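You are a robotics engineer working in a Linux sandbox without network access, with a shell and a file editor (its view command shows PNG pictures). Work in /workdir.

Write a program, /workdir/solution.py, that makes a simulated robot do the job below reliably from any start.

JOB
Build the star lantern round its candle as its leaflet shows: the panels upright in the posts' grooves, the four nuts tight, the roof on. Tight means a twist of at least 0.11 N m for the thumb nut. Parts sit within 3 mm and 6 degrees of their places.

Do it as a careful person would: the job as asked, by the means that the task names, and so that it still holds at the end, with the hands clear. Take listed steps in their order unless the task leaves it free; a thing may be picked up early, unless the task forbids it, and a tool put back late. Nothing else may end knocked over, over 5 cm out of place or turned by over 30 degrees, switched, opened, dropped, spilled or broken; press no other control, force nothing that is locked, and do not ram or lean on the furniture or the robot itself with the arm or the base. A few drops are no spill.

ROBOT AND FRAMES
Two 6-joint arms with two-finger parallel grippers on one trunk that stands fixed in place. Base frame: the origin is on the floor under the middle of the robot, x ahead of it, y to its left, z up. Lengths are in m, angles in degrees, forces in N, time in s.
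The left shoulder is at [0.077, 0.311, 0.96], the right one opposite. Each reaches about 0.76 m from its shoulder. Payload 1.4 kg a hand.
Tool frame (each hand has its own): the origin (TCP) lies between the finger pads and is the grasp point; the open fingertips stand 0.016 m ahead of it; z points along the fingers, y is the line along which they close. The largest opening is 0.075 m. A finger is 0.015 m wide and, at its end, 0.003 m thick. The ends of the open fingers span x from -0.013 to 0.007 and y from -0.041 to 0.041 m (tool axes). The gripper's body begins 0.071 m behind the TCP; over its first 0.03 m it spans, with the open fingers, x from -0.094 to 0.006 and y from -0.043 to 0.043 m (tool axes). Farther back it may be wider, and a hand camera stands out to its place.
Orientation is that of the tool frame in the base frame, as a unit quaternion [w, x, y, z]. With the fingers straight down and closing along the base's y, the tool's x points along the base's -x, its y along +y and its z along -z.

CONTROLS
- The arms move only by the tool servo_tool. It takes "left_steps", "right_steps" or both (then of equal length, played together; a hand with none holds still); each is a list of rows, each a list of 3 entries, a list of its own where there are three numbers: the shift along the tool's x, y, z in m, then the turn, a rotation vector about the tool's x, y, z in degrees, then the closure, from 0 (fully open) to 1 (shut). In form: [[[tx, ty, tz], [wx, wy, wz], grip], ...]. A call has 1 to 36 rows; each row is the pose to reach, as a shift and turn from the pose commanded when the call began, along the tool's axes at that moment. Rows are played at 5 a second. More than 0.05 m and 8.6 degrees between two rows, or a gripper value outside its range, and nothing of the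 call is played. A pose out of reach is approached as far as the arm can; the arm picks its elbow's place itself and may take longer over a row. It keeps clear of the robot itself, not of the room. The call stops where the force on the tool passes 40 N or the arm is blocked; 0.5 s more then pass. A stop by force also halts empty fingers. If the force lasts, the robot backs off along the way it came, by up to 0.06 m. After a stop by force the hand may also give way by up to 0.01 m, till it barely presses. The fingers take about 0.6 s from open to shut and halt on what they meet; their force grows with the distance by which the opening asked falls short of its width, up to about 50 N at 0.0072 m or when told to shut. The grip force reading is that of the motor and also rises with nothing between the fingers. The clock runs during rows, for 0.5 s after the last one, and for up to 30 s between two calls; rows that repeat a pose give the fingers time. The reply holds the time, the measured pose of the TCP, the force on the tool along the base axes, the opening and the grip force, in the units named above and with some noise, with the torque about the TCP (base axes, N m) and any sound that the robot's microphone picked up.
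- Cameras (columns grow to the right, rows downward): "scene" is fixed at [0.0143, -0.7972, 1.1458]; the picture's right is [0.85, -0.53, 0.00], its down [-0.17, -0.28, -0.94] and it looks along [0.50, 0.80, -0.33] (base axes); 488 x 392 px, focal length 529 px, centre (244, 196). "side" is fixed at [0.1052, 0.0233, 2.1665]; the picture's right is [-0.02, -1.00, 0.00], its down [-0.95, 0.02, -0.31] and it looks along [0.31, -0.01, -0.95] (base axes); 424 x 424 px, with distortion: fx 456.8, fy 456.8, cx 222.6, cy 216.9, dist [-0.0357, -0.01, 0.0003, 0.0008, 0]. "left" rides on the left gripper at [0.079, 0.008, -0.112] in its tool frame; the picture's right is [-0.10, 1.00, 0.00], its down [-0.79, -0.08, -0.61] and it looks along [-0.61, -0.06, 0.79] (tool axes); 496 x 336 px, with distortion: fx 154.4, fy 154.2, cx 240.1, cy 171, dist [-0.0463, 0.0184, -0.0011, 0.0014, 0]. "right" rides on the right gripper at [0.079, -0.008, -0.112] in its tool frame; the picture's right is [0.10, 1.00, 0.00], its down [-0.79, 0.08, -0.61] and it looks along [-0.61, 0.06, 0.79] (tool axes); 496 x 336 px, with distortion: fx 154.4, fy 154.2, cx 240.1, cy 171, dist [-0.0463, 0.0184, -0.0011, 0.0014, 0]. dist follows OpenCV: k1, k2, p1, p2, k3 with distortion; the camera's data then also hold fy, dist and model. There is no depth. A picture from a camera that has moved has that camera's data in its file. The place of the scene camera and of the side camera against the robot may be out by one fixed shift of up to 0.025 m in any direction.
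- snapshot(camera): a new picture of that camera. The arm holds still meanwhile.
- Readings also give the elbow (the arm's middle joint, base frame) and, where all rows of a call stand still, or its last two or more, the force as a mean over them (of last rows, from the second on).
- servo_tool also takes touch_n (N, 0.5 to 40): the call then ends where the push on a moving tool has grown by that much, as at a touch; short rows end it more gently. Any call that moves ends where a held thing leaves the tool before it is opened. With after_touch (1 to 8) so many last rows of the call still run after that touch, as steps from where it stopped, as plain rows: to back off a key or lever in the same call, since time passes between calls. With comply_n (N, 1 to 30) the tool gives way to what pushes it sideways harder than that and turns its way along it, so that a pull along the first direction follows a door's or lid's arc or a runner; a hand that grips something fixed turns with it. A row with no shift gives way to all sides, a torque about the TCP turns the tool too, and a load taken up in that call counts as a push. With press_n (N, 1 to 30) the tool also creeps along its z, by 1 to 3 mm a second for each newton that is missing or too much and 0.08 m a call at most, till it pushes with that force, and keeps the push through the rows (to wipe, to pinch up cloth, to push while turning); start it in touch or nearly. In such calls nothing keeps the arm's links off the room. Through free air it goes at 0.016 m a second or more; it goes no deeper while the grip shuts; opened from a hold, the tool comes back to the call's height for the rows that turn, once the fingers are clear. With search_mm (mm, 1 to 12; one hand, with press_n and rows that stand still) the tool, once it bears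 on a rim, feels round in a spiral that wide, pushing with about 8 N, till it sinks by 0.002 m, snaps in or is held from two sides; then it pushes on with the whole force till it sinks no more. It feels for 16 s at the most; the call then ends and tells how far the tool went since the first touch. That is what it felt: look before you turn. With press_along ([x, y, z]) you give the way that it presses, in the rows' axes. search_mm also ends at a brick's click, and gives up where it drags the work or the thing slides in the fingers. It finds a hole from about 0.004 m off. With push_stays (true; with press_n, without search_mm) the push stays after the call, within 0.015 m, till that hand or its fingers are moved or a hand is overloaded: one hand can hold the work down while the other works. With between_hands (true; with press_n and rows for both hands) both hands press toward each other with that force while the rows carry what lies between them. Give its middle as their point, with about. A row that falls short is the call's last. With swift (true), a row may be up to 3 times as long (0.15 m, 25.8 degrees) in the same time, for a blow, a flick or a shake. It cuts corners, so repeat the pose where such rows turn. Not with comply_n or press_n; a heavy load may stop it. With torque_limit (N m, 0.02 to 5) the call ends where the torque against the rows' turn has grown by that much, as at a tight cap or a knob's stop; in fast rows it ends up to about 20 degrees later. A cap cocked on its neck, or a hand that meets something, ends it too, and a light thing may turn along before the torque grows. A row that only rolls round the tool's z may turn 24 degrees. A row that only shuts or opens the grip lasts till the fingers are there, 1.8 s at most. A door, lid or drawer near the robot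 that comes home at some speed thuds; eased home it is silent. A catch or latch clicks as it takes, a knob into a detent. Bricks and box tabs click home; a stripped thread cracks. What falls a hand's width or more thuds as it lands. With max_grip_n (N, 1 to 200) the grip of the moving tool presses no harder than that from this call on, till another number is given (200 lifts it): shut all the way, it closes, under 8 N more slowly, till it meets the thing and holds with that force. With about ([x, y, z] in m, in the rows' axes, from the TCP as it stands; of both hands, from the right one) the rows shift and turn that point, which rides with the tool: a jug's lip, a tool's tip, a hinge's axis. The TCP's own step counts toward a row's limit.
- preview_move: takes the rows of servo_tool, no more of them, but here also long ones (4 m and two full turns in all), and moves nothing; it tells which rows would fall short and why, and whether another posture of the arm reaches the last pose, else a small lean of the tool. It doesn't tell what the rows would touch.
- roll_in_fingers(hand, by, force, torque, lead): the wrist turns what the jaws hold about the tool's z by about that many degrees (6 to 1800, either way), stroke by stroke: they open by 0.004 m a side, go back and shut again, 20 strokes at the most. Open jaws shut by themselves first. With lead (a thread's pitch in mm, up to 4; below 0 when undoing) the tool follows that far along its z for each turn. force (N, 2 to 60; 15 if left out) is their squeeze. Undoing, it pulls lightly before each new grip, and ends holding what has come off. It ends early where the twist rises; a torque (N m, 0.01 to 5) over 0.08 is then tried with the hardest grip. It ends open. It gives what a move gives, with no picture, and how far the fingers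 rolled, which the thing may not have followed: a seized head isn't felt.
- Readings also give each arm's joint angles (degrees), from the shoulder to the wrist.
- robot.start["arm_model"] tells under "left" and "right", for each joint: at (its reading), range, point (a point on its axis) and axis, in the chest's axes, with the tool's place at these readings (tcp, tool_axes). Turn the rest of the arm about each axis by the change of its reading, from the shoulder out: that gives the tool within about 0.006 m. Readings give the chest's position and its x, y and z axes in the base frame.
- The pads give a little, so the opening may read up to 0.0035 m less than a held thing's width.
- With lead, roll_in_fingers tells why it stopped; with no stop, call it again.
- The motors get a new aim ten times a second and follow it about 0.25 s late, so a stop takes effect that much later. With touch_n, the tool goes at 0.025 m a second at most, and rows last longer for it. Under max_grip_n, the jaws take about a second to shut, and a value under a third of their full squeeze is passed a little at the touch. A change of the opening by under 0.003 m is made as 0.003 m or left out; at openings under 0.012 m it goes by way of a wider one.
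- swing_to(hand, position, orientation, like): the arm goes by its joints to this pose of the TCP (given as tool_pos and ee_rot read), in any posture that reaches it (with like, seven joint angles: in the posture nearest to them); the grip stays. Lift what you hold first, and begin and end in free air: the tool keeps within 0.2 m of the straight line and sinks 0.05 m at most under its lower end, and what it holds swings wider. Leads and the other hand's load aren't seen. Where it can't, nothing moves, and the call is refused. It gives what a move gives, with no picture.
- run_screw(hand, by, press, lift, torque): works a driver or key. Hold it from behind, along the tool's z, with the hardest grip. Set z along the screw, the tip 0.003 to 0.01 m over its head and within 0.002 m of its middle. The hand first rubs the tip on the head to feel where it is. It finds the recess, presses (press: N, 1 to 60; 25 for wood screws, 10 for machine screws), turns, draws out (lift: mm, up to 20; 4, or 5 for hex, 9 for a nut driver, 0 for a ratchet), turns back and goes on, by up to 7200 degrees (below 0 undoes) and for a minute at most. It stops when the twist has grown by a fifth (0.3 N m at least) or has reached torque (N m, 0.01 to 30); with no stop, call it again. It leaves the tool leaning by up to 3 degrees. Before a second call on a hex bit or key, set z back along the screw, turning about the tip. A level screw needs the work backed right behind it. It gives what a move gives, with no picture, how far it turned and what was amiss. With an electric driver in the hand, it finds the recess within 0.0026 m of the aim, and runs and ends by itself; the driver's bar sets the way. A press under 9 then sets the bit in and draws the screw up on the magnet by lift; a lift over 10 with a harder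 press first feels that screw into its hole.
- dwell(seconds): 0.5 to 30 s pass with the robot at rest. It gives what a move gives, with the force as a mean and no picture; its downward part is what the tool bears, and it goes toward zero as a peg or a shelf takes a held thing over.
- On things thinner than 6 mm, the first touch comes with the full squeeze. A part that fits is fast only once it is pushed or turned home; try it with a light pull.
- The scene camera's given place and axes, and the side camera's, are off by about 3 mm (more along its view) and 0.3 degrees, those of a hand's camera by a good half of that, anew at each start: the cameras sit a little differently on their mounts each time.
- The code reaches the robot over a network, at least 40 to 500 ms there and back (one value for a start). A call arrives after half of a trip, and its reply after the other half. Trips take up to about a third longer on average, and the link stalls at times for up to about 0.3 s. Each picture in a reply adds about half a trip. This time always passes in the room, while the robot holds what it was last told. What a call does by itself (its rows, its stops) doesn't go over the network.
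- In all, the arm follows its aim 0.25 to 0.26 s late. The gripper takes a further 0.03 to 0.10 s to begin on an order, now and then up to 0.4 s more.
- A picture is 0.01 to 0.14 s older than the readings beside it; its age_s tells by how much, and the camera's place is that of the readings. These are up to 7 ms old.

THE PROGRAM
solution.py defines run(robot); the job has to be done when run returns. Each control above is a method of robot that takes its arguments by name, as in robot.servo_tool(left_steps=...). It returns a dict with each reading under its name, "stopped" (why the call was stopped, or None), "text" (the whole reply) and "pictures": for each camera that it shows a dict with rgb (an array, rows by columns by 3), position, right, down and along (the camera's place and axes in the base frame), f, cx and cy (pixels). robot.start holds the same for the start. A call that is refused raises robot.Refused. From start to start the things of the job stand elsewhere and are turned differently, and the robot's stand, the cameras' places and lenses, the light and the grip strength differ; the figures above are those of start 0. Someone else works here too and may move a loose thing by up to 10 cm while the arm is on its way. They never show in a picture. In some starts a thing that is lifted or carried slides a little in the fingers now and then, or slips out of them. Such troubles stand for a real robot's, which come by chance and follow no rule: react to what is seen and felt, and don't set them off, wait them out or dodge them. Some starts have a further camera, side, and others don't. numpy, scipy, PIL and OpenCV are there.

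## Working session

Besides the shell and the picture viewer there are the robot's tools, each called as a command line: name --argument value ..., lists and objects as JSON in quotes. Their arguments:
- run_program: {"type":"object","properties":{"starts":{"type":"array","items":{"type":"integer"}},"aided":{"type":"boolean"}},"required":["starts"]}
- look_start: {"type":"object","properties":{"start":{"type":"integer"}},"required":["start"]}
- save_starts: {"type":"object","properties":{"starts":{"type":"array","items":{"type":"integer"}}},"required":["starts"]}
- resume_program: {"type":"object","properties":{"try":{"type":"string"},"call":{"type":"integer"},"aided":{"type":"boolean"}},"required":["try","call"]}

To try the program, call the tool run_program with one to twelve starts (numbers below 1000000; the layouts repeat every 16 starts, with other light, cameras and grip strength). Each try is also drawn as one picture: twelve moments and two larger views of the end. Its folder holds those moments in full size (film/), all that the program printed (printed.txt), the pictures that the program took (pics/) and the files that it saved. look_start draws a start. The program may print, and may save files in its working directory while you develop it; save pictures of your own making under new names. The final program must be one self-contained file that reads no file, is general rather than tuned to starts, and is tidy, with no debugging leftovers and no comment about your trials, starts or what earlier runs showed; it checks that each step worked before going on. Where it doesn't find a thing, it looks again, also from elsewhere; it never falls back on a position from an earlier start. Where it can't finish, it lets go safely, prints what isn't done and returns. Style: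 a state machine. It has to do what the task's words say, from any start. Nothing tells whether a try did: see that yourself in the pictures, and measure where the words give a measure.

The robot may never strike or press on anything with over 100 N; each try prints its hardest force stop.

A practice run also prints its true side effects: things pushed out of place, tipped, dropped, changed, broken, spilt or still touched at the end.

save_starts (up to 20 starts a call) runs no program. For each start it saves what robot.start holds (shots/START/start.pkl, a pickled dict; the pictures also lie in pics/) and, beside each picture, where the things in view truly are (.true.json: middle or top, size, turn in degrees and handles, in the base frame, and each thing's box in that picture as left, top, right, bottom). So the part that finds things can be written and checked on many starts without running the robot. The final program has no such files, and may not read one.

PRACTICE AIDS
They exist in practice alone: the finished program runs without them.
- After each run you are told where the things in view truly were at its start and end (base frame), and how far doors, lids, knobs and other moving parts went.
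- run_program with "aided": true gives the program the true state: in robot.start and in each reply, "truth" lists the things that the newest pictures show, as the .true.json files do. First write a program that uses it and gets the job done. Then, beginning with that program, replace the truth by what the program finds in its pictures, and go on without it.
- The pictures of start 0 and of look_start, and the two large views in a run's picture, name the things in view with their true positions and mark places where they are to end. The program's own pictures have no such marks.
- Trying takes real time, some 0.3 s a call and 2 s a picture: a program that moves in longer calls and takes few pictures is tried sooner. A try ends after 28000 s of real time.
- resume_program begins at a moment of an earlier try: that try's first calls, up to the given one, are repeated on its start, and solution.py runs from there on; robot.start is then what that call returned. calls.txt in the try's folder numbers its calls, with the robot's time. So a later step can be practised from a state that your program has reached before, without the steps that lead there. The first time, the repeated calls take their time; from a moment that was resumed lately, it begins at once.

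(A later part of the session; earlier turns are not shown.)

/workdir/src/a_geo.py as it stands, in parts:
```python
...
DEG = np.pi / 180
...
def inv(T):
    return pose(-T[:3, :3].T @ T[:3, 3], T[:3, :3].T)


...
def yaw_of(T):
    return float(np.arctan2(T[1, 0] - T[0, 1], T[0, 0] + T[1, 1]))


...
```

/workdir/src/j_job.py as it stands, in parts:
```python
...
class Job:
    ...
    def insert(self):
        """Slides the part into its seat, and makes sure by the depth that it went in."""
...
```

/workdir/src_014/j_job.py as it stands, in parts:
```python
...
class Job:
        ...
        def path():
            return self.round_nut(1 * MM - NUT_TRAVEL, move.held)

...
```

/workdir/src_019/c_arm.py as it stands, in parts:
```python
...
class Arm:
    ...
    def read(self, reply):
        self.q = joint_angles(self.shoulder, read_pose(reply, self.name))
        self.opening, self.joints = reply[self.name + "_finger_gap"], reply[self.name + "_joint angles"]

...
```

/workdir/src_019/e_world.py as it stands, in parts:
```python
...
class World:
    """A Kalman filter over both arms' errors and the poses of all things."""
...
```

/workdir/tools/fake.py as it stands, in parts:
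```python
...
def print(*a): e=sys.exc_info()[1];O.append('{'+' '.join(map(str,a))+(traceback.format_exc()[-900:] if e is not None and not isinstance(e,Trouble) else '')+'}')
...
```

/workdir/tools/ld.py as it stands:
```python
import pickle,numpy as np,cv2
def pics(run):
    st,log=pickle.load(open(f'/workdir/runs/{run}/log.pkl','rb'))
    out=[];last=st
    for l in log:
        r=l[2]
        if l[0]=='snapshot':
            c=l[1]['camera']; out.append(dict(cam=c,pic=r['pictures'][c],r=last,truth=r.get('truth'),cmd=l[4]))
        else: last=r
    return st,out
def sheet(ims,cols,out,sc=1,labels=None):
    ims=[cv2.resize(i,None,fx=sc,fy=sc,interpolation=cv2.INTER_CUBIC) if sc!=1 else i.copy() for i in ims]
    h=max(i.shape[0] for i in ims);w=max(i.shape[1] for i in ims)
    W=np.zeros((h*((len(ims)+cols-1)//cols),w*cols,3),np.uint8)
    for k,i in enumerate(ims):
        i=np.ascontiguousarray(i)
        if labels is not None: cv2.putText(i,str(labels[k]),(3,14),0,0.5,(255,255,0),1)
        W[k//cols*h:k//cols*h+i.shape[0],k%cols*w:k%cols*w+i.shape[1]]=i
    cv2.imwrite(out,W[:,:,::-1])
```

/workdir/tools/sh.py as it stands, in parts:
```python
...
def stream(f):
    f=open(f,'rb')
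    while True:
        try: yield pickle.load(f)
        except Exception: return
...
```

run_program --starts '[96,97,98,99,101,103,104,106,107,109,110,111]' --aided false

```text
start 96: the program ran to its end; ended at 2669 s after 1185 calls; force stops 0; side effects: none; picture: runs/019_start96/film.png
truly, at the start (base frame, m): lantern base middle [0.569, -0.149, 0.807], turned -121.0 degrees; candle cup middle [0.43, -0.051, 0.757], turned -159.0 degrees; battery candle middle [0.412, 0.316, 0.769], turned -164.0 degrees; grooved post middle [0.515, 0.16, 0.791], turned -90.0 degrees; star panel middle [0.514, 0.27, 0.793], turned -90.0 degrees; grooved post middle [0.515, 0.1, 0.791], turned 0.0 degrees; star panel middle [0.556, 0.27, 0.793], turned -90.0 degrees; grooved post middle [0.59, 0.16, 0.791], turned -90.0 degrees; star panel middle [0.598, 0.27, 0.793], turned -90.0 degrees; grooved post middle [0.59, 0.1, 0.791], turned -180.0 degrees; star panel middle [0.64, 0.27, 0.793], turned -90.0 degrees; top frame middle [0.605, -0.32, 0.762], turned -90.0 degrees; lantern roof middle [0.43, -0.422, 0.769], turned -155.0 degrees; thumb nut middle [0.44, -0.296, 0.757], turned 120.0 degrees; thumb nut middle [0.46, -0.118, 0.757], turned -100.0 degrees; thumb nut middle [0.459, 0.073, 0.757], turned 152.0 degrees
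truly, at the end (base frame, m): lantern base middle [0.412, 0.119, 0.807], turned -99.0 degrees; candle cup middle [0.412, 0.118, 0.771], turned -151.0 degrees; battery candle middle [0.412, 0.118, 0.786], turned -115.0 degrees; grooved post middle [0.377, 0.167, 0.805], turned -99.0 degrees; star panel middle [0.371, 0.126, 0.807], turned -98.0 degrees; grooved post middle [0.364, 0.084, 0.805], turned -9.0 degrees; star panel middle [0.418, 0.16, 0.807], turned -9.0 degrees; grooved post middle [0.46, 0.154, 0.805], turned 171.0 degrees; star panel middle [0.454, 0.113, 0.807], turned -99.0 degrees; grooved post middle [0.447, 0.071, 0.805], turned 82.0 degrees; star panel middle [0.406, 0.077, 0.807], turned 172.0 degrees; top frame middle [0.413, 0.12, 0.852], turned -9.0 degrees; lantern roof middle [0.413, 0.12, 0.871], turned -8.0 degrees; thumb nut middle [0.46, 0.154, 0.864], turned 129.0 degrees; thumb nut middle [0.447, 0.071, 0.864], turned -138.0 degrees; thumb nut middle [0.364, 0.084, 0.864], turned 152.0 degrees
setback in insert: the post does not go in
a nut is tight: 0.24 N m
a nut is tight: 0.24 N m
a nut is tight: 0.25 N m
a nut is tight: 0.29 N m
the lantern is built

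start 97: the program ran to its end; ended at 2462 s after 1038 calls; force stops 0; side effects: none; picture: runs/019_start97/film.png
truly, at the start (base frame, m): lantern base middle [0.569, 0.148, 0.807], turned -107.0 degrees; candle cup middle [0.43, 0.345, 0.757], turned -149.0 degrees; battery candle middle [0.353, 0.424, 0.769], turned -132.0 degrees; grooved post middle [0.514, 0.323, 0.791], turned -88.0 degrees; star panel middle [0.51, 0.433, 0.793], turned -88.0 degrees; grooved post middle [0.516, 0.263, 0.791], turned 2.0 degrees; star panel middle [0.552, 0.434, 0.793], turned -88.0 degrees; grooved post middle [0.589, 0.325, 0.791], turned -88.0 degrees; star panel middle [0.594, 0.435, 0.793], turned -88.0 degrees; grooved post middle [0.591, 0.265, 0.791], turned -178.0 degrees; star panel middle [0.636, 0.436, 0.793], turned -88.0 degrees; top frame middle [0.618, -0.154, 0.762], turned -88.0 degrees; lantern roof middle [0.419, -0.206, 0.771], turned 177.0 degrees; thumb nut middle [0.429, 0.239, 0.757], turned -2.0 degrees; thumb nut middle [0.509, 0.046, 0.757], turned 55.0 degrees; thumb nut middle [0.372, 0.289, 0.757], turned -92.0 degrees
truly, at the end (base frame, m): lantern base middle [0.425, 0.13, 0.807], turned 87.0 degrees; candle cup middle [0.426, 0.13, 0.771], turned 167.0 degrees; battery candle middle [0.427, 0.13, 0.786], turned -21.0 degrees; grooved post middle [0.386, 0.175, 0.805], turned -93.0 degrees; star panel middle [0.384, 0.133, 0.807], turned -93.0 degrees; grooved post middle [0.381, 0.09, 0.805], turned -4.0 degrees; star panel middle [0.429, 0.172, 0.807], turned -3.0 degrees; grooved post middle [0.47, 0.17, 0.805], turned 177.0 degrees; star panel middle [0.467, 0.128, 0.807], turned 87.0 degrees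; grooved post middle [0.465, 0.086, 0.805], turned 87.0 degrees; star panel middle [0.423, 0.088, 0.807], turned 177.0 degrees; top frame middle [0.426, 0.131, 0.852], turned -93.0 degrees; lantern roof middle [0.426, 0.131, 0.871], turned 177.0 degrees; thumb nut middle [0.386, 0.175, 0.864], turned -25.0 degrees; thumb nut middle [0.465, 0.086, 0.864], turned -170.0 degrees; thumb nut middle [0.47, 0.17, 0.864], turned -131.0 degrees
a nut is tight: 0.25 N m
a nut is tight: 0.25 N m
a nut is tight: 0.28 N m
a nut is tight: 0.29 N m
the lantern is built

start 98: the program ran to its end; ended at 2608 s after 1139 calls; force stops 0; side effects: none; picture: runs/019_start98/film.png
truly, at the start (base frame, m): lantern base middle [0.505, 0.02, 0.807], turned -90.0 degrees; candle cup middle [0.326, 0.25, 0.757], turned -21.0 degrees; battery candle middle [0.615, 0.444, 0.756], turned 9.0 degrees; grooved post middle [0.465, 0.21, 0.791], turned -90.0 degrees; star panel middle [0.464, 0.32, 0.793], turned -90.0 degrees; grooved post middle [0.465, 0.15, 0.791], turned 0.0 degrees; star panel middle [0.506, 0.32, 0.793], turned -90.0 degrees; grooved post middle [0.54, 0.21, 0.791], turned -90.0 degrees; star panel middle [0.548, 0.32, 0.793], turned -90.0 degrees; grooved post middle [0.54, 0.15, 0.791], turned -180.0 degrees; star panel middle [0.59, 0.32, 0.793], turned -90.0 degrees; top frame middle [0.555, -0.27, 0.762], turned -90.0 degrees; lantern roof middle [0.424, -0.239, 0.771], turned 10.0 degrees; thumb nut middle [0.325, 0.122, 0.757], turned -109.0 degrees; thumb nut middle [0.438, -0.31, 0.757], turned 167.0 degrees; thumb nut middle [0.46, -0.075, 0.757], turned 167.0 degrees
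truly, at the end (base frame, m): lantern base middle [0.332, -0.012, 0.807], turned -122.0 degrees; candle cup middle [0.332, -0.012, 0.771], turned -85.0 degrees; battery candle middle [0.332, -0.013, 0.786], turned -108.0 degrees; grooved post middle [0.319, 0.046, 0.805], turned -121.0 degrees; star panel middle [0.354, 0.024, 0.807], turned 148.0 degrees; grooved post middle [0.274, -0.025, 0.805], turned -33.0 degrees; star panel middle [0.297, 0.01, 0.807], turned -123.0 degrees; grooved post middle [0.39, 0.001, 0.805], turned 148.0 degrees; star panel middle [0.309, -0.047, 0.807], turned 148.0 degrees; grooved post middle [0.345, -0.07, 0.805], turned 57.0 degrees; star panel middle [0.368, -0.034, 0.807], turned -123.0 degrees; top frame middle [0.333, -0.011, 0.852], turned -32.0 degrees; lantern roof middle [0.333, -0.011, 0.871], turned -32.0 degrees; thumb nut middle [0.39, 0.002, 0.864], turned -142.0 degrees; thumb nut middle [0.345, -0.07, 0.864], turned 104.0 degrees; thumb nut middle [0.274, -0.025, 0.864], turned 139.0 degrees
a nut is tight: 0.26 N m
a nut is tight: 0.25 N m
a nut is tight: 0.31 N m
a nut is tight: 0.27 N m
setback in lift: stopped in row 6 (right hand): the held thing left the tool; the commanded pose is now the measured one
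the lantern is built

start 99: the program ran to its end; ended at 2568 s after 1107 calls; force stops 0; side effects: none; picture: runs/019_start99/film.png
truly, at the start (base frame, m): lantern base middle [0.522, 0.017, 0.807], turned -17.0 degrees; candle cup middle [0.299, 0.091, 0.755], turned -144.0 degrees; battery candle middle [0.393, 0.315, 0.769], turned 117.0 degrees; grooved post middle [0.464, 0.177, 0.791], turned -89.0 degrees; star panel middle [0.461, 0.287, 0.793], turned -89.0 degrees; grooved post middle [0.465, 0.117, 0.791], turned 1.0 degrees; star panel middle [0.503, 0.287, 0.793], turned -89.0 degrees; grooved post middle [0.539, 0.178, 0.791], turned -89.0 degrees; star panel middle [0.545, 0.288, 0.793], turned -89.0 degrees; grooved post middle [0.54, 0.118, 0.791], turned -179.0 degrees; star panel middle [0.587, 0.289, 0.793], turned -89.0 degrees; top frame middle [0.563, -0.302, 0.762], turned -89.0 degrees; lantern roof middle [0.329, -0.203, 0.771], turned 108.0 degrees; thumb nut middle [0.335, -0.317, 0.757], turned 55.0 degrees; thumb nut middle [0.471, -0.131, 0.757], turned -86.0 degrees; thumb nut middle [0.468, -0.215, 0.757], turned 101.0 degrees
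truly, at the end (base frame, m): lantern base middle [0.325, 0.029, 0.807], turned -139.0 degrees; candle cup middle [0.325, 0.029, 0.771], turned -173.0 degrees; battery candle middle [0.324, 0.029, 0.786], turned 38.0 degrees; grooved post middle [0.329, 0.088, 0.805], turned -139.0 degrees; star panel middle [0.297, 0.06, 0.807], turned -139.0 degrees; grooved post middle [0.265, 0.033, 0.805], turned -50.0 degrees; star panel middle [0.356, 0.057, 0.807], turned -49.0 degrees; grooved post middle [0.384, 0.025, 0.805], turned 132.0 degrees; star panel middle [0.293, 0.001, 0.807], turned -49.0 degrees; grooved post middle [0.321, -0.03, 0.805], turned 41.0 degrees; star panel middle [0.352, -0.002, 0.807], turned -139.0 degrees; top frame middle [0.324, 0.029, 0.852], turned -49.0 degrees; lantern roof middle [0.325, 0.029, 0.871], turned 131.0 degrees; thumb nut middle [0.384, 0.025, 0.864], turned 96.0 degrees; thumb nut middle [0.32, -0.03, 0.864], turned 142.0 degrees; thumb nut middle [0.329, 0.089, 0.864], turned -31.0 degrees
a nut is tight: 0.25 N m
a nut is tight: 0.28 N m
a nut is tight: 0.26 N m
a nut is tight: 0.26 N m
the lantern is built

start 101: the program ran to its end; ended at 2894 s after 1186 calls; force stops 0; side effects: none; picture: runs/019_start101/film.png
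truly, at the start (base frame, m): lantern base middle [0.526, 0.139, 0.807], turned -142.0 degrees; candle cup middle [0.365, 0.05, 0.757], turned -27.0 degrees; battery candle middle [0.401, 0.133, 0.769], turned 63.0 degrees; grooved post middle [0.515, 0.31, 0.791], turned -90.0 degrees; star panel middle [0.514, 0.42, 0.793], turned -90.0 degrees; grooved post middle [0.515, 0.25, 0.791], turned 0.0 degrees; star panel middle [0.556, 0.42, 0.793], turned -90.0 degrees; grooved post middle [0.59, 0.31, 0.791], turned -90.0 degrees; star panel middle [0.598, 0.42, 0.793], turned -90.0 degrees; grooved post middle [0.59, 0.25, 0.791], turned -180.0 degrees; star panel middle [0.64, 0.42, 0.793], turned -90.0 degrees; top frame middle [0.605, -0.17, 0.762], turned -90.0 degrees; lantern roof middle [0.381, -0.195, 0.771], turned 75.0 degrees; thumb nut middle [0.463, 0.319, 0.757], turned -124.0 degrees; thumb nut middle [0.343, 0.143, 0.751], turned -126.0 degrees; thumb nut middle [0.505, -0.122, 0.757], turned -153.0 degrees
truly, at the end (base frame, m): lantern base middle [0.417, 0.124, 0.807], turned 176.0 degrees; candle cup middle [0.417, 0.125, 0.771], turned -20.0 degrees; battery candle middle [0.417, 0.125, 0.786], turned -79.0 degrees; grooved post middle [0.378, 0.17, 0.805], turned -95.0 degrees; star panel middle [0.375, 0.128, 0.807], turned -94.0 degrees; grooved post middle [0.462, 0.163, 0.805], turned 175.0 degrees; star panel middle [0.459, 0.12, 0.807], turned 86.0 degrees; grooved post middle [0.372, 0.086, 0.805], turned -4.0 degrees; star panel middle [0.413, 0.082, 0.807], turned 175.0 degrees; grooved post middle [0.456, 0.079, 0.805], turned 86.0 degrees; star panel middle [0.42, 0.166, 0.807], turned 176.0 degrees; top frame middle [0.418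, 0.125, 0.852], turned -4.0 degrees; lantern roof middle [0.418, 0.125, 0.871], turned 86.0 degrees; thumb nut middle [0.462, 0.163, 0.864], turned -151.0 degrees; thumb nut middle [0.378, 0.169, 0.864], turned 152.0 degrees; thumb nut middle [0.455, 0.079, 0.864], turned 161.0 degrees
a nut is tight: 0.24 N m
a nut is tight: 0.27 N m
a nut is tight: 0.27 N m
a nut is tight: 0.23 N m
the lantern is built

start 103: the program ran to its end; ended at 2571 s after 1122 calls; force stops 0; side effects: none; picture: runs/019_start103/film.png
truly, at the start (base frame, m): lantern base middle [0.529, 0.013, 0.807], turned 154.0 degrees; candle cup middle [0.412, 0.388, 0.757], turned -145.0 degrees; battery candle middle [0.379, 0.152, 0.769], turned -154.0 degrees; grooved post middle [0.474, 0.246, 0.791], turned -91.0 degrees; star panel middle [0.476, 0.356, 0.793], turned -91.0 degrees; grooved post middle [0.473, 0.186, 0.791], turned -1.0 degrees; star panel middle [0.518, 0.355, 0.793], turned -91.0 degrees; grooved post middle [0.549, 0.244, 0.791], turned -91.0 degrees; star panel middle [0.56, 0.354, 0.793], turned -91.0 degrees; grooved post middle [0.548, 0.184, 0.791], turned 179.0 degrees; star panel middle [0.602, 0.353, 0.793], turned -91.0 degrees; top frame middle [0.553, -0.236, 0.762], turned -91.0 degrees; lantern roof middle [0.35, -0.256, 0.771], turned 51.0 degrees; thumb nut middle [0.363, 0.043, 0.757], turned -114.0 degrees; thumb nut middle [0.347, -0.058, 0.757], turned 122.0 degrees; thumb nut middle [0.463, -0.266, 0.757], turned 29.0 degrees
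truly, at the end (base frame, m): lantern base middle [0.377, 0.089, 0.807], turned 161.0 degrees; candle cup middle [0.377, 0.089, 0.771], turned 167.0 degrees; battery candle middle [0.377, 0.089, 0.786], turned -168.0 degrees; grooved post middle [0.351, 0.143, 0.805], turned -109.0 degrees; star panel middle [0.337, 0.103, 0.807], turned -109.0 degrees; grooved post middle [0.324, 0.064, 0.805], turned -19.0 degrees; star panel middle [0.391, 0.129, 0.807], turned -19.0 degrees; grooved post middle [0.431, 0.115, 0.805], turned 161.0 degrees; star panel middle [0.417, 0.076, 0.807], turned 71.0 degrees; grooved post middle [0.403, 0.036, 0.805], turned 71.0 degrees; star panel middle [0.363, 0.05, 0.807], turned 160.0 degrees; top frame middle [0.377, 0.09, 0.852], turned -110.0 degrees; lantern roof middle [0.377, 0.09, 0.871], turned 71.0 degrees; thumb nut middle [0.323, 0.063, 0.864], turned -130.0 degrees; thumb nut middle [0.43, 0.115, 0.864], turned 133.0 degrees; thumb nut middle [0.403, 0.036, 0.864], turned -86.0 degrees
a nut is tight: 0.28 N m
a nut is tight: 0.29 N m
a nut is tight: 0.28 N m
a nut is tight: 0.31 N m
the lantern is built

start 104: the program ran to its end; ended at 2488 s after 1108 calls; force stops 0; side effects: none; picture: runs/019_start104/film.png
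truly, at the start (base frame, m): lantern base middle [0.517, -0.112, 0.807], turned 146.0 degrees; candle cup middle [0.411, 0.253, 0.756], turned 21.0 degrees; battery candle middle [0.299, -0.203, 0.769], turned 55.0 degrees; grooved post middle [0.456, 0.058, 0.791], turned -90.0 degrees; star panel middle [0.455, 0.168, 0.793], turned -90.0 degrees; grooved post middle [0.456, -0.002, 0.791], turned 0.0 degrees; star panel middle [0.497, 0.168, 0.793], turned -90.0 degrees; grooved post middle [0.531, 0.058, 0.791], turned -90.0 degrees; star panel middle [0.539, 0.168, 0.793], turned -90.0 degrees; grooved post middle [0.531, -0.002, 0.791], turned -180.0 degrees; star panel middle [0.581, 0.169, 0.793], turned -90.0 degrees; top frame middle [0.547, -0.422, 0.762], turned -90.0 degrees; lantern roof middle [0.31, -0.468, 0.771], turned 2.0 degrees; thumb nut middle [0.33, -0.076, 0.757], turned 100.0 degrees; thumb nut middle [0.314, -0.311, 0.757], turned -134.0 degrees; thumb nut middle [0.386, -0.347, 0.757], turned -116.0 degrees
truly, at the end (base frame, m): lantern base middle [0.353, -0.005, 0.807], turned 165.0 degrees; candle cup middle [0.353, -0.005, 0.771], turned -131.0 degrees; battery candle middle [0.353, -0.005, 0.786], turned 69.0 degrees; grooved post middle [0.324, 0.047, 0.805], turned -105.0 degrees; star panel middle [0.364, 0.035, 0.807], turned -16.0 degrees; grooved post middle [0.302, -0.034, 0.805], turned -15.0 degrees; star panel middle [0.313, 0.006, 0.807], turned -105.0 degrees; grooved post middle [0.404, 0.024, 0.805], turned 165.0 degrees; star panel middle [0.342, -0.045, 0.807], turned -15.0 degrees; grooved post middle [0.383, -0.057, 0.805], turned 75.0 degrees; star panel middle [0.393, -0.016, 0.807], turned -105.0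 degrees; top frame middle [0.353, -0.005, 0.852], turned -106.0 degrees; lantern roof middle [0.353, -0.005, 0.871], turned 165.0 degrees; thumb nut middle [0.324, 0.047, 0.864], turned 174.0 degrees; thumb nut middle [0.383, -0.057, 0.864], turned -98.0 degrees; thumb nut middle [0.405, 0.025, 0.864], turned -11.0 degrees
a nut is tight: 0.26 N m
a nut is tight: 0.24 N m
a nut is tight: 0.26 N m
setback in inspect: the nut is not where it was
setback in screw: stopped in row 1 (left hand): the held thing left the tool; the commanded pose is now the measured one
setback in screw: stopped in row 1 (left hand): the held thing left the tool; the commanded pose is now the measured one
a nut is tight: 0.28 N m
the lantern is built

start 106: the program ran to its end; ended at 2952 s after 1281 calls; force stops 0; side effects: none; picture: runs/019_start106/film.png
truly, at the start (base frame, m): lantern base middle [0.527, 0.039, 0.807], turned -112.0 degrees; candle cup middle [0.377, 0.124, 0.757], turned 14.0 degrees; battery candle middle [0.46, 0.17, 0.769], turned 63.0 degrees; grooved post middle [0.506, 0.25, 0.791], turned -89.0 degrees; star panel middle [0.503, 0.359, 0.793], turned -89.0 degrees; grooved post middle [0.507, 0.19, 0.791], turned 1.0 degrees; star panel middle [0.545, 0.36, 0.793], turned -89.0 degrees; grooved post middle [0.581, 0.251, 0.791], turned -89.0 degrees; star panel middle [0.587, 0.361, 0.793], turned -89.0 degrees; grooved post middle [0.582, 0.191, 0.791], turned -179.0 degrees; star panel middle [0.629, 0.362, 0.793], turned -89.0 degrees; top frame middle [0.605, -0.229, 0.762], turned -89.0 degrees; lantern roof middle [0.433, -0.194, 0.771], turned -14.0 degrees; thumb nut middle [0.368, -0.114, 0.757], turned 3.0 degrees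; thumb nut middle [0.551, -0.315, 0.757], turned 147.0 degrees; thumb nut middle [0.521, -0.072, 0.757], turned 77.0 degrees
truly, at the end (base frame, m): lantern base middle [0.42, 0.106, 0.807], turned 86.0 degrees; candle cup middle [0.419, 0.106, 0.771], turned 18.0 degrees; battery candle middle [0.419, 0.106, 0.786], turned 172.0 degrees; grooved post middle [0.38, 0.151, 0.805], turned -94.0 degrees; star panel middle [0.378, 0.109, 0.807], turned -94.0 degrees; grooved post middle [0.375, 0.067, 0.805], turned -4.0 degrees; star panel middle [0.422, 0.149, 0.807], turned 177.0 degrees; grooved post middle [0.465, 0.146, 0.805], turned 176.0 degrees; star panel middle [0.416, 0.064, 0.807], turned -4.0 degrees; grooved post middle [0.459, 0.062, 0.805], turned 87.0 degrees; star panel middle [0.461, 0.105, 0.807], turned -94.0 degrees; top frame middle [0.421, 0.107, 0.852], turned -94.0 degrees; lantern roof middle [0.42, 0.107, 0.871], turned -3.0 degrees; thumb nut middle [0.465, 0.145, 0.864], turned 3.0 degrees; thumb nut middle [0.459, 0.062, 0.864], turned 179.0 degrees; thumb nut middle [0.375, 0.067, 0.864], turned 78.0 degrees
setback in screw: stopped in row 1 (left hand): the held thing left the tool; the commanded pose is now the measured one
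setback in screw: stopped in row 1 (left hand): the held thing left the tool; the commanded pose is now the measured one
a nut is tight: 0.30 N m
a nut is tight: 0.23 N m
a nut is tight: 0.26 N m
a nut is tight: 0.26 N m
the lantern is built

start 107: the program ran to its end; ended at 2711 s after 1108 calls; force stops 0; side effects: none; picture: runs/019_start107/film.png
truly, at the start (base frame, m): lantern base middle [0.422, 0.205, 0.807], turned -4.0 degrees; candle cup middle [0.307, -0.001, 0.757], turned 33.0 degrees; battery candle middle [0.254, 0.115, 0.769], turned 35.0 degrees; grooved post middle [0.365, 0.36, 0.791], turned -90.0 degrees; star panel middle [0.364, 0.47, 0.793], turned -90.0 degrees; grooved post middle [0.365, 0.3, 0.791], turned 0.0 degrees; star panel middle [0.406, 0.47, 0.793], turned -90.0 degrees; grooved post middle [0.44, 0.36, 0.791], turned -90.0 degrees; star panel middle [0.448, 0.47, 0.793], turned -90.0 degrees; grooved post middle [0.44, 0.3, 0.791], turned -180.0 degrees; star panel middle [0.49, 0.47, 0.793], turned -90.0 degrees; top frame middle [0.455, -0.12, 0.762], turned -90.0 degrees; lantern roof middle [0.339, -0.186, 0.771], turned -120.0 degrees; thumb nut middle [0.186, -0.11, 0.748], turned 36.0 degrees; thumb nut middle [0.274, -0.102, 0.757], turned -86.0 degrees; thumb nut middle [0.384, 0.057, 0.757], turned -141.0 degrees
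truly, at the end (base frame, m): lantern base middle [0.369, 0.092, 0.807], turned -5.0 degrees; candle cup middle [0.369, 0.092, 0.771], turned 37.0 degrees; battery candle middle [0.369, 0.092, 0.786], turned 34.0 degrees; grooved post middle [0.324, 0.054, 0.805], turned -6.0 degrees; star panel middle [0.328, 0.096, 0.807], turned 85.0 degrees; grooved post middle [0.331, 0.138, 0.805], turned -95.0 degrees; star panel middle [0.374, 0.134, 0.807], turned 175.0 degrees; grooved post middle [0.407, 0.046, 0.805], turned 85.0 degrees; star panel middle [0.365, 0.05, 0.807], turned 175.0 degrees; grooved post middle [0.415, 0.13, 0.805], turned 175.0 degrees; star panel middle [0.411, 0.088, 0.807], turned 84.0 degrees; top frame middle [0.37, 0.093, 0.852], turned -95.0 degrees; lantern roof middle [0.37, 0.092, 0.871], turned -95.0 degrees; thumb nut middle [0.331, 0.138, 0.864], turned -113.0 degrees; thumb nut middle [0.407, 0.046, 0.864], turned -67.0 degrees; thumb nut middle [0.323, 0.054, 0.864], turned -77.0 degrees
setback in inspect: the cup is not where it was
a nut is tight: 0.25 N m
a nut is tight: 0.28 N m
a nut is tight: 0.26 N m
a nut is tight: 0.24 N m
the lantern is built

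start 109: the program ran to its end; ended at 2565 s after 1154 calls; force stops 0; side effects: none; picture: runs/019_start109/film.png
truly, at the start (base frame, m): lantern base middle [0.509, -0.164, 0.807], turned -96.0 degrees; candle cup middle [0.392, -0.094, 0.757], turned -30.0 degrees; battery candle middle [0.326, 0.243, 0.769], turned -149.0 degrees; grooved post middle [0.465, 0.11, 0.791], turned -90.0 degrees; star panel middle [0.464, 0.22, 0.793], turned -90.0 degrees; grooved post middle [0.465, 0.05, 0.791], turned 0.0 degrees; star panel middle [0.506, 0.22, 0.793], turned -90.0 degrees; grooved post middle [0.54, 0.11, 0.791], turned -90.0 degrees; star panel middle [0.548, 0.22, 0.793], turned -90.0 degrees; grooved post middle [0.54, 0.05, 0.791], turned -180.0 degrees; star panel middle [0.59, 0.22, 0.793], turned -90.0 degrees; top frame middle [0.555, -0.37, 0.762], turned -90.0 degrees; lantern roof middle [0.338, -0.373, 0.771], turned 82.0 degrees; thumb nut middle [0.328, 0.099, 0.757], turned 89.0 degrees; thumb nut middle [0.452, -0.006, 0.757], turned -85.0 degrees; thumb nut middle [0.482, -0.473, 0.748], turned 29.0 degrees
truly, at the end (base frame, m): lantern base middle [0.368, 0.051, 0.807], turned -97.0 degrees; candle cup middle [0.368, 0.051, 0.771], turned -17.0 degrees; battery candle middle [0.369, 0.05, 0.786], turned 180.0 degrees; grooved post middle [0.332, 0.098, 0.805], turned -97.0 degrees; star panel middle [0.327, 0.056, 0.807], turned -98.0 degrees; grooved post middle [0.321, 0.015, 0.805], turned -8.0 degrees; star panel middle [0.374, 0.092, 0.807], turned -7.0 degrees; grooved post middle [0.416, 0.087, 0.805], turned 172.0 degrees; star panel middle [0.41, 0.045, 0.807], turned -98.0 degrees;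 grooved post middle [0.405, 0.004, 0.805], turned 82.0 degrees; star panel middle [0.363, 0.01, 0.807], turned -8.0 degrees; top frame middle [0.369, 0.05, 0.852], turned -8.0 degrees; lantern roof middle [0.369, 0.051, 0.871], turned -8.0 degrees; thumb nut middle [0.332, 0.098, 0.864], turned -111.0 degrees; thumb nut middle [0.321, 0.015, 0.864], turned -137.0 degrees; thumb nut middle [0.415, 0.087, 0.864], turned 19.0 degrees
a nut is tight: 0.23 N m
a nut is tight: 0.25 N m
a nut is tight: 0.26 N m
a nut is tight: 0.26 N m
the lantern is built

start 110: the program ran to its end; ended at 2691 s after 1165 calls; force stops 0; side effects: none; picture: runs/019_start110/film.png
truly, at the start (base frame, m): lantern base middle [0.561, -0.124, 0.807], turned 65.0 degrees; candle cup middle [0.406, 0.006, 0.757], turned -148.0 degrees; battery candle middle [0.462, 0.083, 0.769], turned -104.0 degrees; grooved post middle [0.507, 0.136, 0.791], turned -90.0 degrees; star panel middle [0.506, 0.246, 0.793], turned -90.0 degrees; grooved post middle [0.507, 0.076, 0.791], turned 0.0 degrees; star panel middle [0.548, 0.246, 0.793], turned -90.0 degrees; grooved post middle [0.582, 0.136, 0.791], turned -90.0 degrees; star panel middle [0.59, 0.246, 0.793], turned -90.0 degrees; grooved post middle [0.582, 0.076, 0.791], turned -180.0 degrees; star panel middle [0.632, 0.246, 0.793], turned -90.0 degrees; top frame middle [0.597, -0.344, 0.762], turned -90.0 degrees; lantern roof middle [0.362, -0.362, 0.771], turned 93.0 degrees; thumb nut middle [0.366, -0.139, 0.757], turned 58.0 degrees; thumb nut middle [0.472, -0.334, 0.757], turned 144.0 degrees; thumb nut middle [0.458, -0.296, 0.757], turned -81.0 degrees
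truly, at the end (base frame, m): lantern base middle [0.408, 0.127, 0.807], turned 78.0 degrees; candle cup middle [0.408, 0.126, 0.771], turned -153.0 degrees; battery candle middle [0.408, 0.125, 0.786], turned 89.0 degrees; grooved post middle [0.376, 0.177, 0.805], turned -102.0 degrees; star panel middle [0.367, 0.135, 0.807], turned 78.0 degrees; grooved post middle [0.358, 0.094, 0.805], turned -12.0 degrees; star panel middle [0.416, 0.168, 0.807], turned -12.0 degrees; grooved post middle [0.457, 0.159, 0.805], turned 168.0 degrees; star panel middle [0.448, 0.118, 0.807], turned -102.0 degrees; grooved post middle [0.44, 0.077, 0.805], turned 79.0 degrees; star panel middle [0.399, 0.085, 0.807], turned 168.0 degrees; top frame middle [0.408, 0.127, 0.852], turned -12.0 degrees; lantern roof middle [0.408, 0.128, 0.871], turned 168.0 degrees; thumb nut middle [0.375, 0.176, 0.864], turned 6.0 degrees; thumb nut middle [0.457, 0.159, 0.864], turned 98.0 degrees; thumb nut middle [0.44, 0.077, 0.864], turned -31.0 degrees
a nut is tight: 0.26 N m
a nut is tight: 0.23 N m
a nut is tight: 0.23 N m
a nut is tight: 0.27 N m
the lantern is built

start 111: the program ran to its end; ended at 2564 s after 1167 calls; force stops 0; side effects: none; picture: runs/019_start111/film.png
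truly, at the start (base frame, m): lantern base middle [0.503, -0.072, 0.807], turned -92.0 degrees; candle cup middle [0.426, 0.256, 0.757], turned 138.0 degrees; battery candle middle [0.523, 0.196, 0.769], turned -92.0 degrees; grooved post middle [0.522, 0.153, 0.791], turned -89.0 degrees; star panel middle [0.52, 0.263, 0.793], turned -89.0 degrees; grooved post middle [0.523, 0.093, 0.791], turned 1.0 degrees; star panel middle [0.562, 0.263, 0.793], turned -89.0 degrees; grooved post middle [0.597, 0.154, 0.791], turned -89.0 degrees; star panel middle [0.604, 0.264, 0.793], turned -89.0 degrees; grooved post middle [0.598, 0.094, 0.791], turned -179.0 degrees; star panel middle [0.646, 0.264, 0.793], turned -89.0 degrees; top frame middle [0.617, -0.326, 0.762], turned -89.0 degrees; lantern roof middle [0.381, -0.336, 0.771], turned 4.0 degrees; thumb nut middle [0.503, -0.197, 0.757], turned 156.0 degrees; thumb nut middle [0.455, 0.044, 0.757], turned 167.0 degrees; thumb nut middle [0.403, -0.438, 0.748], turned -123.0 degrees
truly, at the end (base frame, m): lantern base middle [0.408, 0.138, 0.807], turned -114.0 degrees; candle cup middle [0.408, 0.138, 0.771], turned 98.0 degrees; battery candle middle [0.408, 0.138, 0.786], turned -98.0 degrees; grooved post middle [0.386, 0.194, 0.805], turned -114.0 degrees; star panel middle [0.37, 0.155, 0.807], turned -114.0 degrees; grooved post middle [0.353, 0.117, 0.805], turned -24.0 degrees; star panel middle [0.425, 0.176, 0.807], turned -24.0 degrees; grooved post middle [0.463, 0.159, 0.805], turned 156.0 degrees; star panel middle [0.446, 0.121, 0.807], turned -114.0 degrees; grooved post middle [0.429, 0.082, 0.805], turned 66.0 degrees; star panel middle [0.391, 0.099, 0.807], turned 156.0 degrees;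 top frame middle [0.408, 0.138, 0.852], turned -24.0 degrees; lantern roof middle [0.408, 0.138, 0.871], turned 66.0 degrees; thumb nut middle [0.387, 0.193, 0.864], turned -177.0 degrees; thumb nut middle [0.352, 0.116, 0.864], turned 132.0 degrees; thumb nut middle [0.463, 0.159, 0.864], turned 159.0 degrees
setback in inspect: the nut is not where it was
a nut is tight: 0.23 N m
a nut is tight: 0.28 N m
a nut is tight: 0.25 N m
a nut is tight: 0.23 N m
the lantern is built
```

```bash
cd /workdir && cmp solution.py solution_019.py && cmp solution.py runs/019_start96/solution.py && echo same; ls runs/019_start96 runs/019_start96/film; python -c "
from PIL import Image
print(Image.open('runs/019_start96/film.png').size)"
```

```text
same
runs/019_start96:
calls.txt
film
film.png
pics
printed.txt
solution.py

runs/019_start96/film:
00_0s.png
01_58s.png
02_153s.png
03_254s.png
04_410s.png
05_632s.png
06_974s.png
07_1209s.png
08_1500s.png
09_1854s.png
10_2283s.png
11_2669s.png
(1280, 1000)
```

View /workdir/runs/019_start98/film.png

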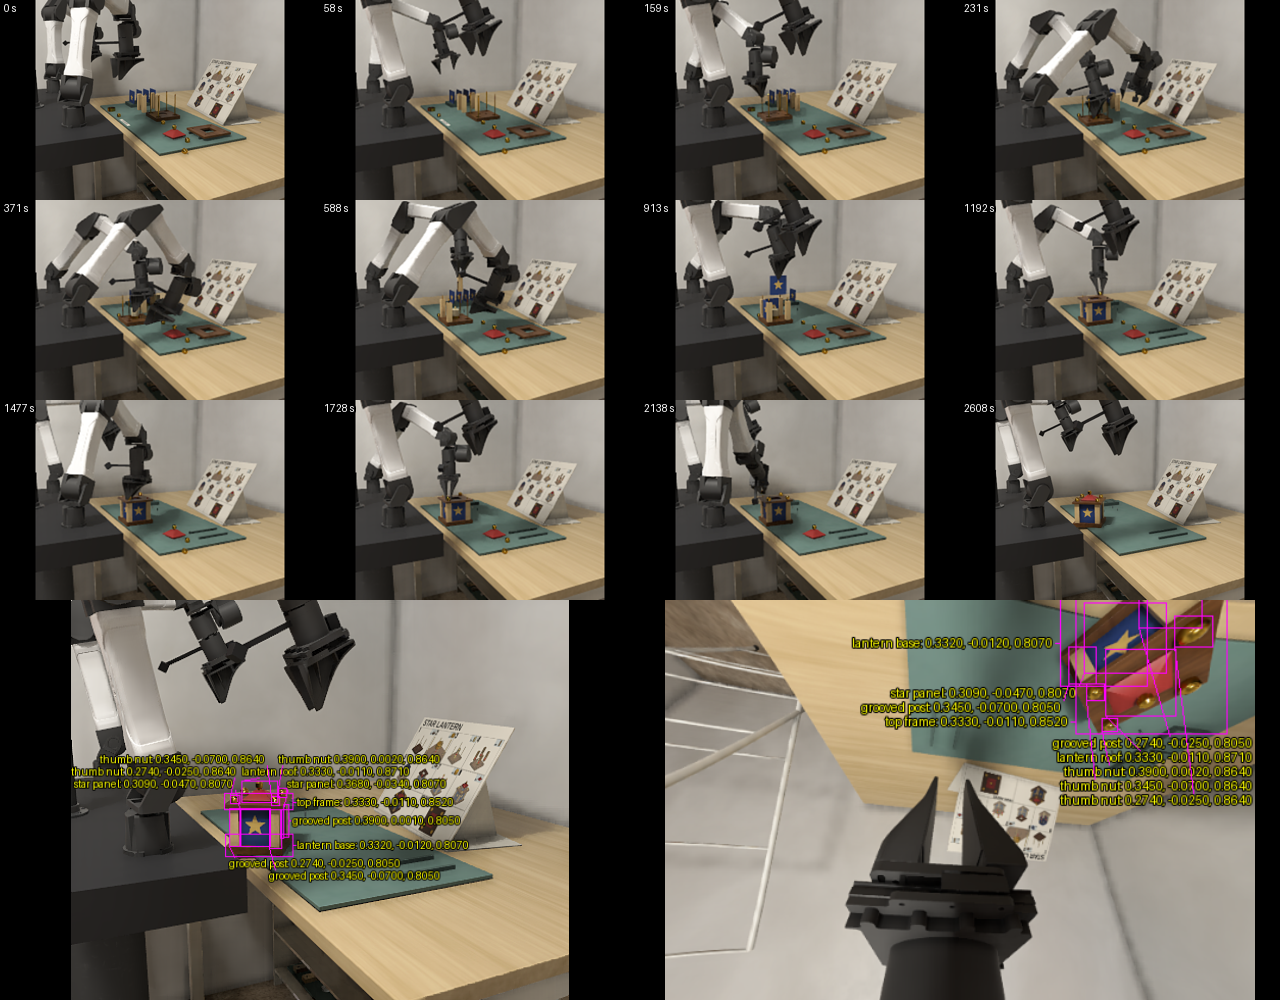

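```bash
cd /workdir && export OMP_NUM_THREADS=1 OPENBLAS_NUM_THREADS=1 && python - <<'E'
import cv2,glob,numpy as np,sys
sys.path.insert(0,'tools')
from ld import sheet
ims=[];lab=[]
for n in (96,97,98,99,101,103,104,106,107,109,110,111):
    f=sorted(glob.glob(f'runs/019_start{n}/film/11_*.png'))[0];im=cv2.imread(f)[:,:,::-1]
    a=im.astype(int);red=(a[...,0]>1.9*a[...,1])&(a[...,0]>110)&(a[...,2]>0.7*a[...,1]);red[:,330:]=0
    y,x=np.median(np.argwhere(red),axis=0).astype(int) if red.sum()>20 else (200,200)
    y=int(np.clip(y+20,70,im.shape[0]-70));x=int(np.clip(x,70,im.shape[1]-70))
    ims.append(cv2.resize(np.ascontiguousarray(im[y-70:y+70,x-70:x+70]),None,fx=2.4,fy=2.4,interpolation=cv2.INTER_CUBIC));lab.append(str(n))
sheet(ims,4,'o.png',labels=lab)
E
ls runs/019_start99/pics | head -5; ls runs/019_start99/pics | wc -l; tail -3 runs/019_start99/calls.txt; cat runs/019_start99/printed.txt | cut -c1-200
```

```text
000_left.json
000_left.png
000_right.json
000_right.png
000_scene.json
762
1105 2557.9 s snapshot
1106 2561.2 s servo_tool
1107 2567.7 s servo_tool
a nut is tight: 0.25 N m
a nut is tight: 0.28 N m
a nut is tight: 0.26 N m
a nut is tight: 0.26 N m
the lantern is built
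```

View /workdir/o.png

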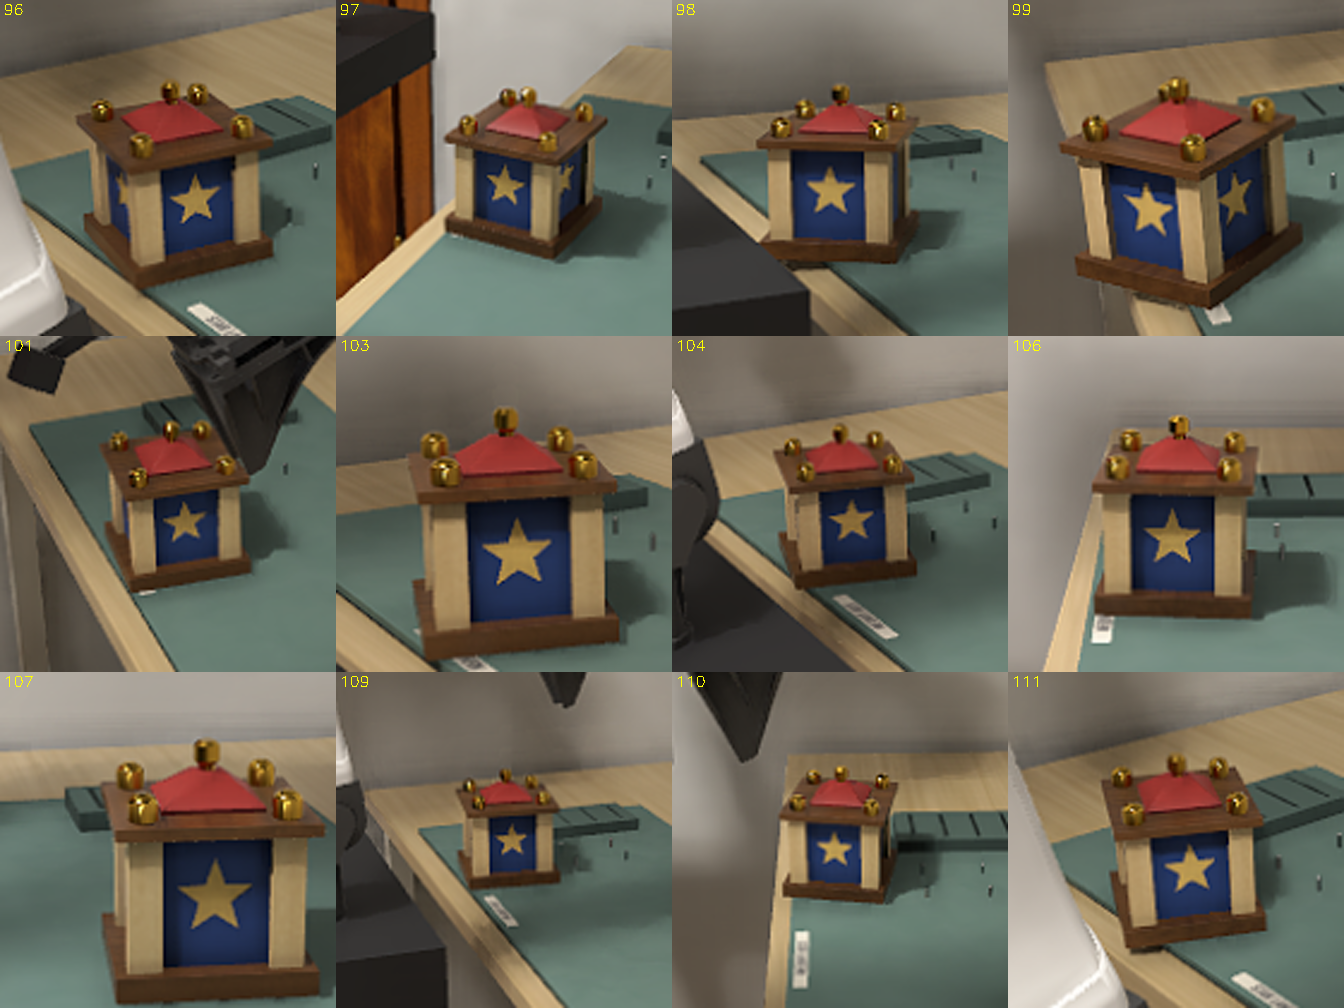

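```bash
cd /workdir && export OMP_NUM_THREADS=1 OPENBLAS_NUM_THREADS=1 && cat > /tmp/dr.py <<'E'
exec(open('/workdir/tools/sh.py').read().split("if __name__")[0])
for d in sorted(glob.glob('/workdir/runs/018_*')):
    run=os.path.basename(d);seq=[]
    for p in stream(d+'/poses.pkl'):
        n,name,T,things,arms,state,cur,known=p
        if len(things)>1 and known[1] and cur is not None and n>60:
            B=inv(things[0][1])@things[1][1];kind=World.KIT[cur]
            seq.append((n,kind,cur,state,name,B[0,3]*1e3+180,B[1,3]*1e3,yaw_of(B)/DEG))
    out=[];key=None
    for e in seq:
        k=(e[2],'s' if e[3] in('screw','tighten') else 'o') if e[1]=='nut' else (e[1],)
        if k!=key: out.append([e,e]);key=k
        out[-1][1]=e
    s=''
    for a,b in out:
        if a[1]=='post': s+=f'post({a[5]:.0f},{a[6]:.0f},{a[7]:.0f}) '
        elif a[1]=='nut' and a[3] in('screw','tighten'): s+=f'| {a[4][0]} ({a[5]:.0f},{a[6]:.0f},{a[7]:.0f})->({b[5]:.0f},{b[6]:.0f},{b[7]:.0f}) '
        elif a[1]=='roof': s+=f'| roof({b[5]:.0f},{b[6]:.0f},{b[7]:.0f}) '
    print(run[-2:],s)
E
python /tmp/dr.py
```

```text
80 post(57,154,90) | l (58,155,90)->(55,154,86) | l (55,149,84)->(55,150,83) | l (51,147,79)->(51,147,80) | l (52,147,80)->(51,147,79) | roof(52,147,79) 
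82 post(60,-11,90) | l (60,-11,90)->(58,-6,87) | l (54,-5,84)->(52,-7,81) | r (50,-10,78)->(50,-10,79) | l (50,-9,77)->(50,-8,77) | roof(49,-8,76) 
83 post(69,70,-0) | l (69,70,-0)->(67,68,-3) | l (67,65,-5)->(67,64,-5) | l (67,66,-5)->(66,67,-5) | l (65,65,-5)->(66,66,-6) | roof(66,65,-6) 
84 post(61,-5,90) | l (62,-5,90)->(61,-5,89) | l (62,-8,87)->(62,-8,87) | l (62,-7,87)->(62,-7,87) | l (62,-7,87)->(61,-7,87) | roof(59,-10,84) 
85 post(63,7,-0) | l (63,6,0)->(63,8,0) | l (63,8,-1)->(63,8,-1) | l (63,7,-1)->(62,7,-2) | l (64,2,-6)->(64,2,-6) | roof(62,0,-10) 
86 post(66,110,0) | l (66,111,-0)->(66,110,-1) | l (66,110,-2)->(66,110,-2) | l (65,109,-3)->(65,108,-3) | l (65,108,-4)->(65,108,-4) | roof(66,107,-5) 
87 post(67,33,75) | l (67,34,75)->(66,34,74) | l (66,32,73)->(66,32,72) | l (66,31,72)->(66,31,72) | l (66,31,72)->(66,31,72) | roof(67,30,71) 
89 post(59,161,-0) | l (59,161,0)->(59,162,-0) | l (58,160,-1)->(57,160,-2) | l (63,147,-14)->(63,147,-14) | l (63,147,-14)->(64,148,-14) | roof(64,147,-14) 
92 post(70,131,-180) | r (70,131,180)->(71,128,178) | l (73,129,176)->(72,129,175) | l (71,127,173)->(71,127,173) | l (69,125,172)->(70,126,172) | roof(71,125,172) 
93 post(60,134,90) | l (60,134,90)->(60,134,89) | l (60,132,88)->(59,132,88) | r (21,112,54)->(21,111,53) | l (56,105,24)->(56,105,24) | roof(56,105,24) 
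94 post(58,183,90) | l (58,184,90)->(58,184,89) | l (68,160,67)->(69,159,68) | l (68,157,66)->(68,158,65) | l (67,157,64)->(68,158,64) | roof(68,158,64) 
95 post(58,187,90) | l (58,187,90)->(54,185,86) | l (54,184,85)->(54,184,84) | l (58,174,75)->(58,175,75) | l (59,173,74)->(60,173,74) | roof(60,173,73) 
```

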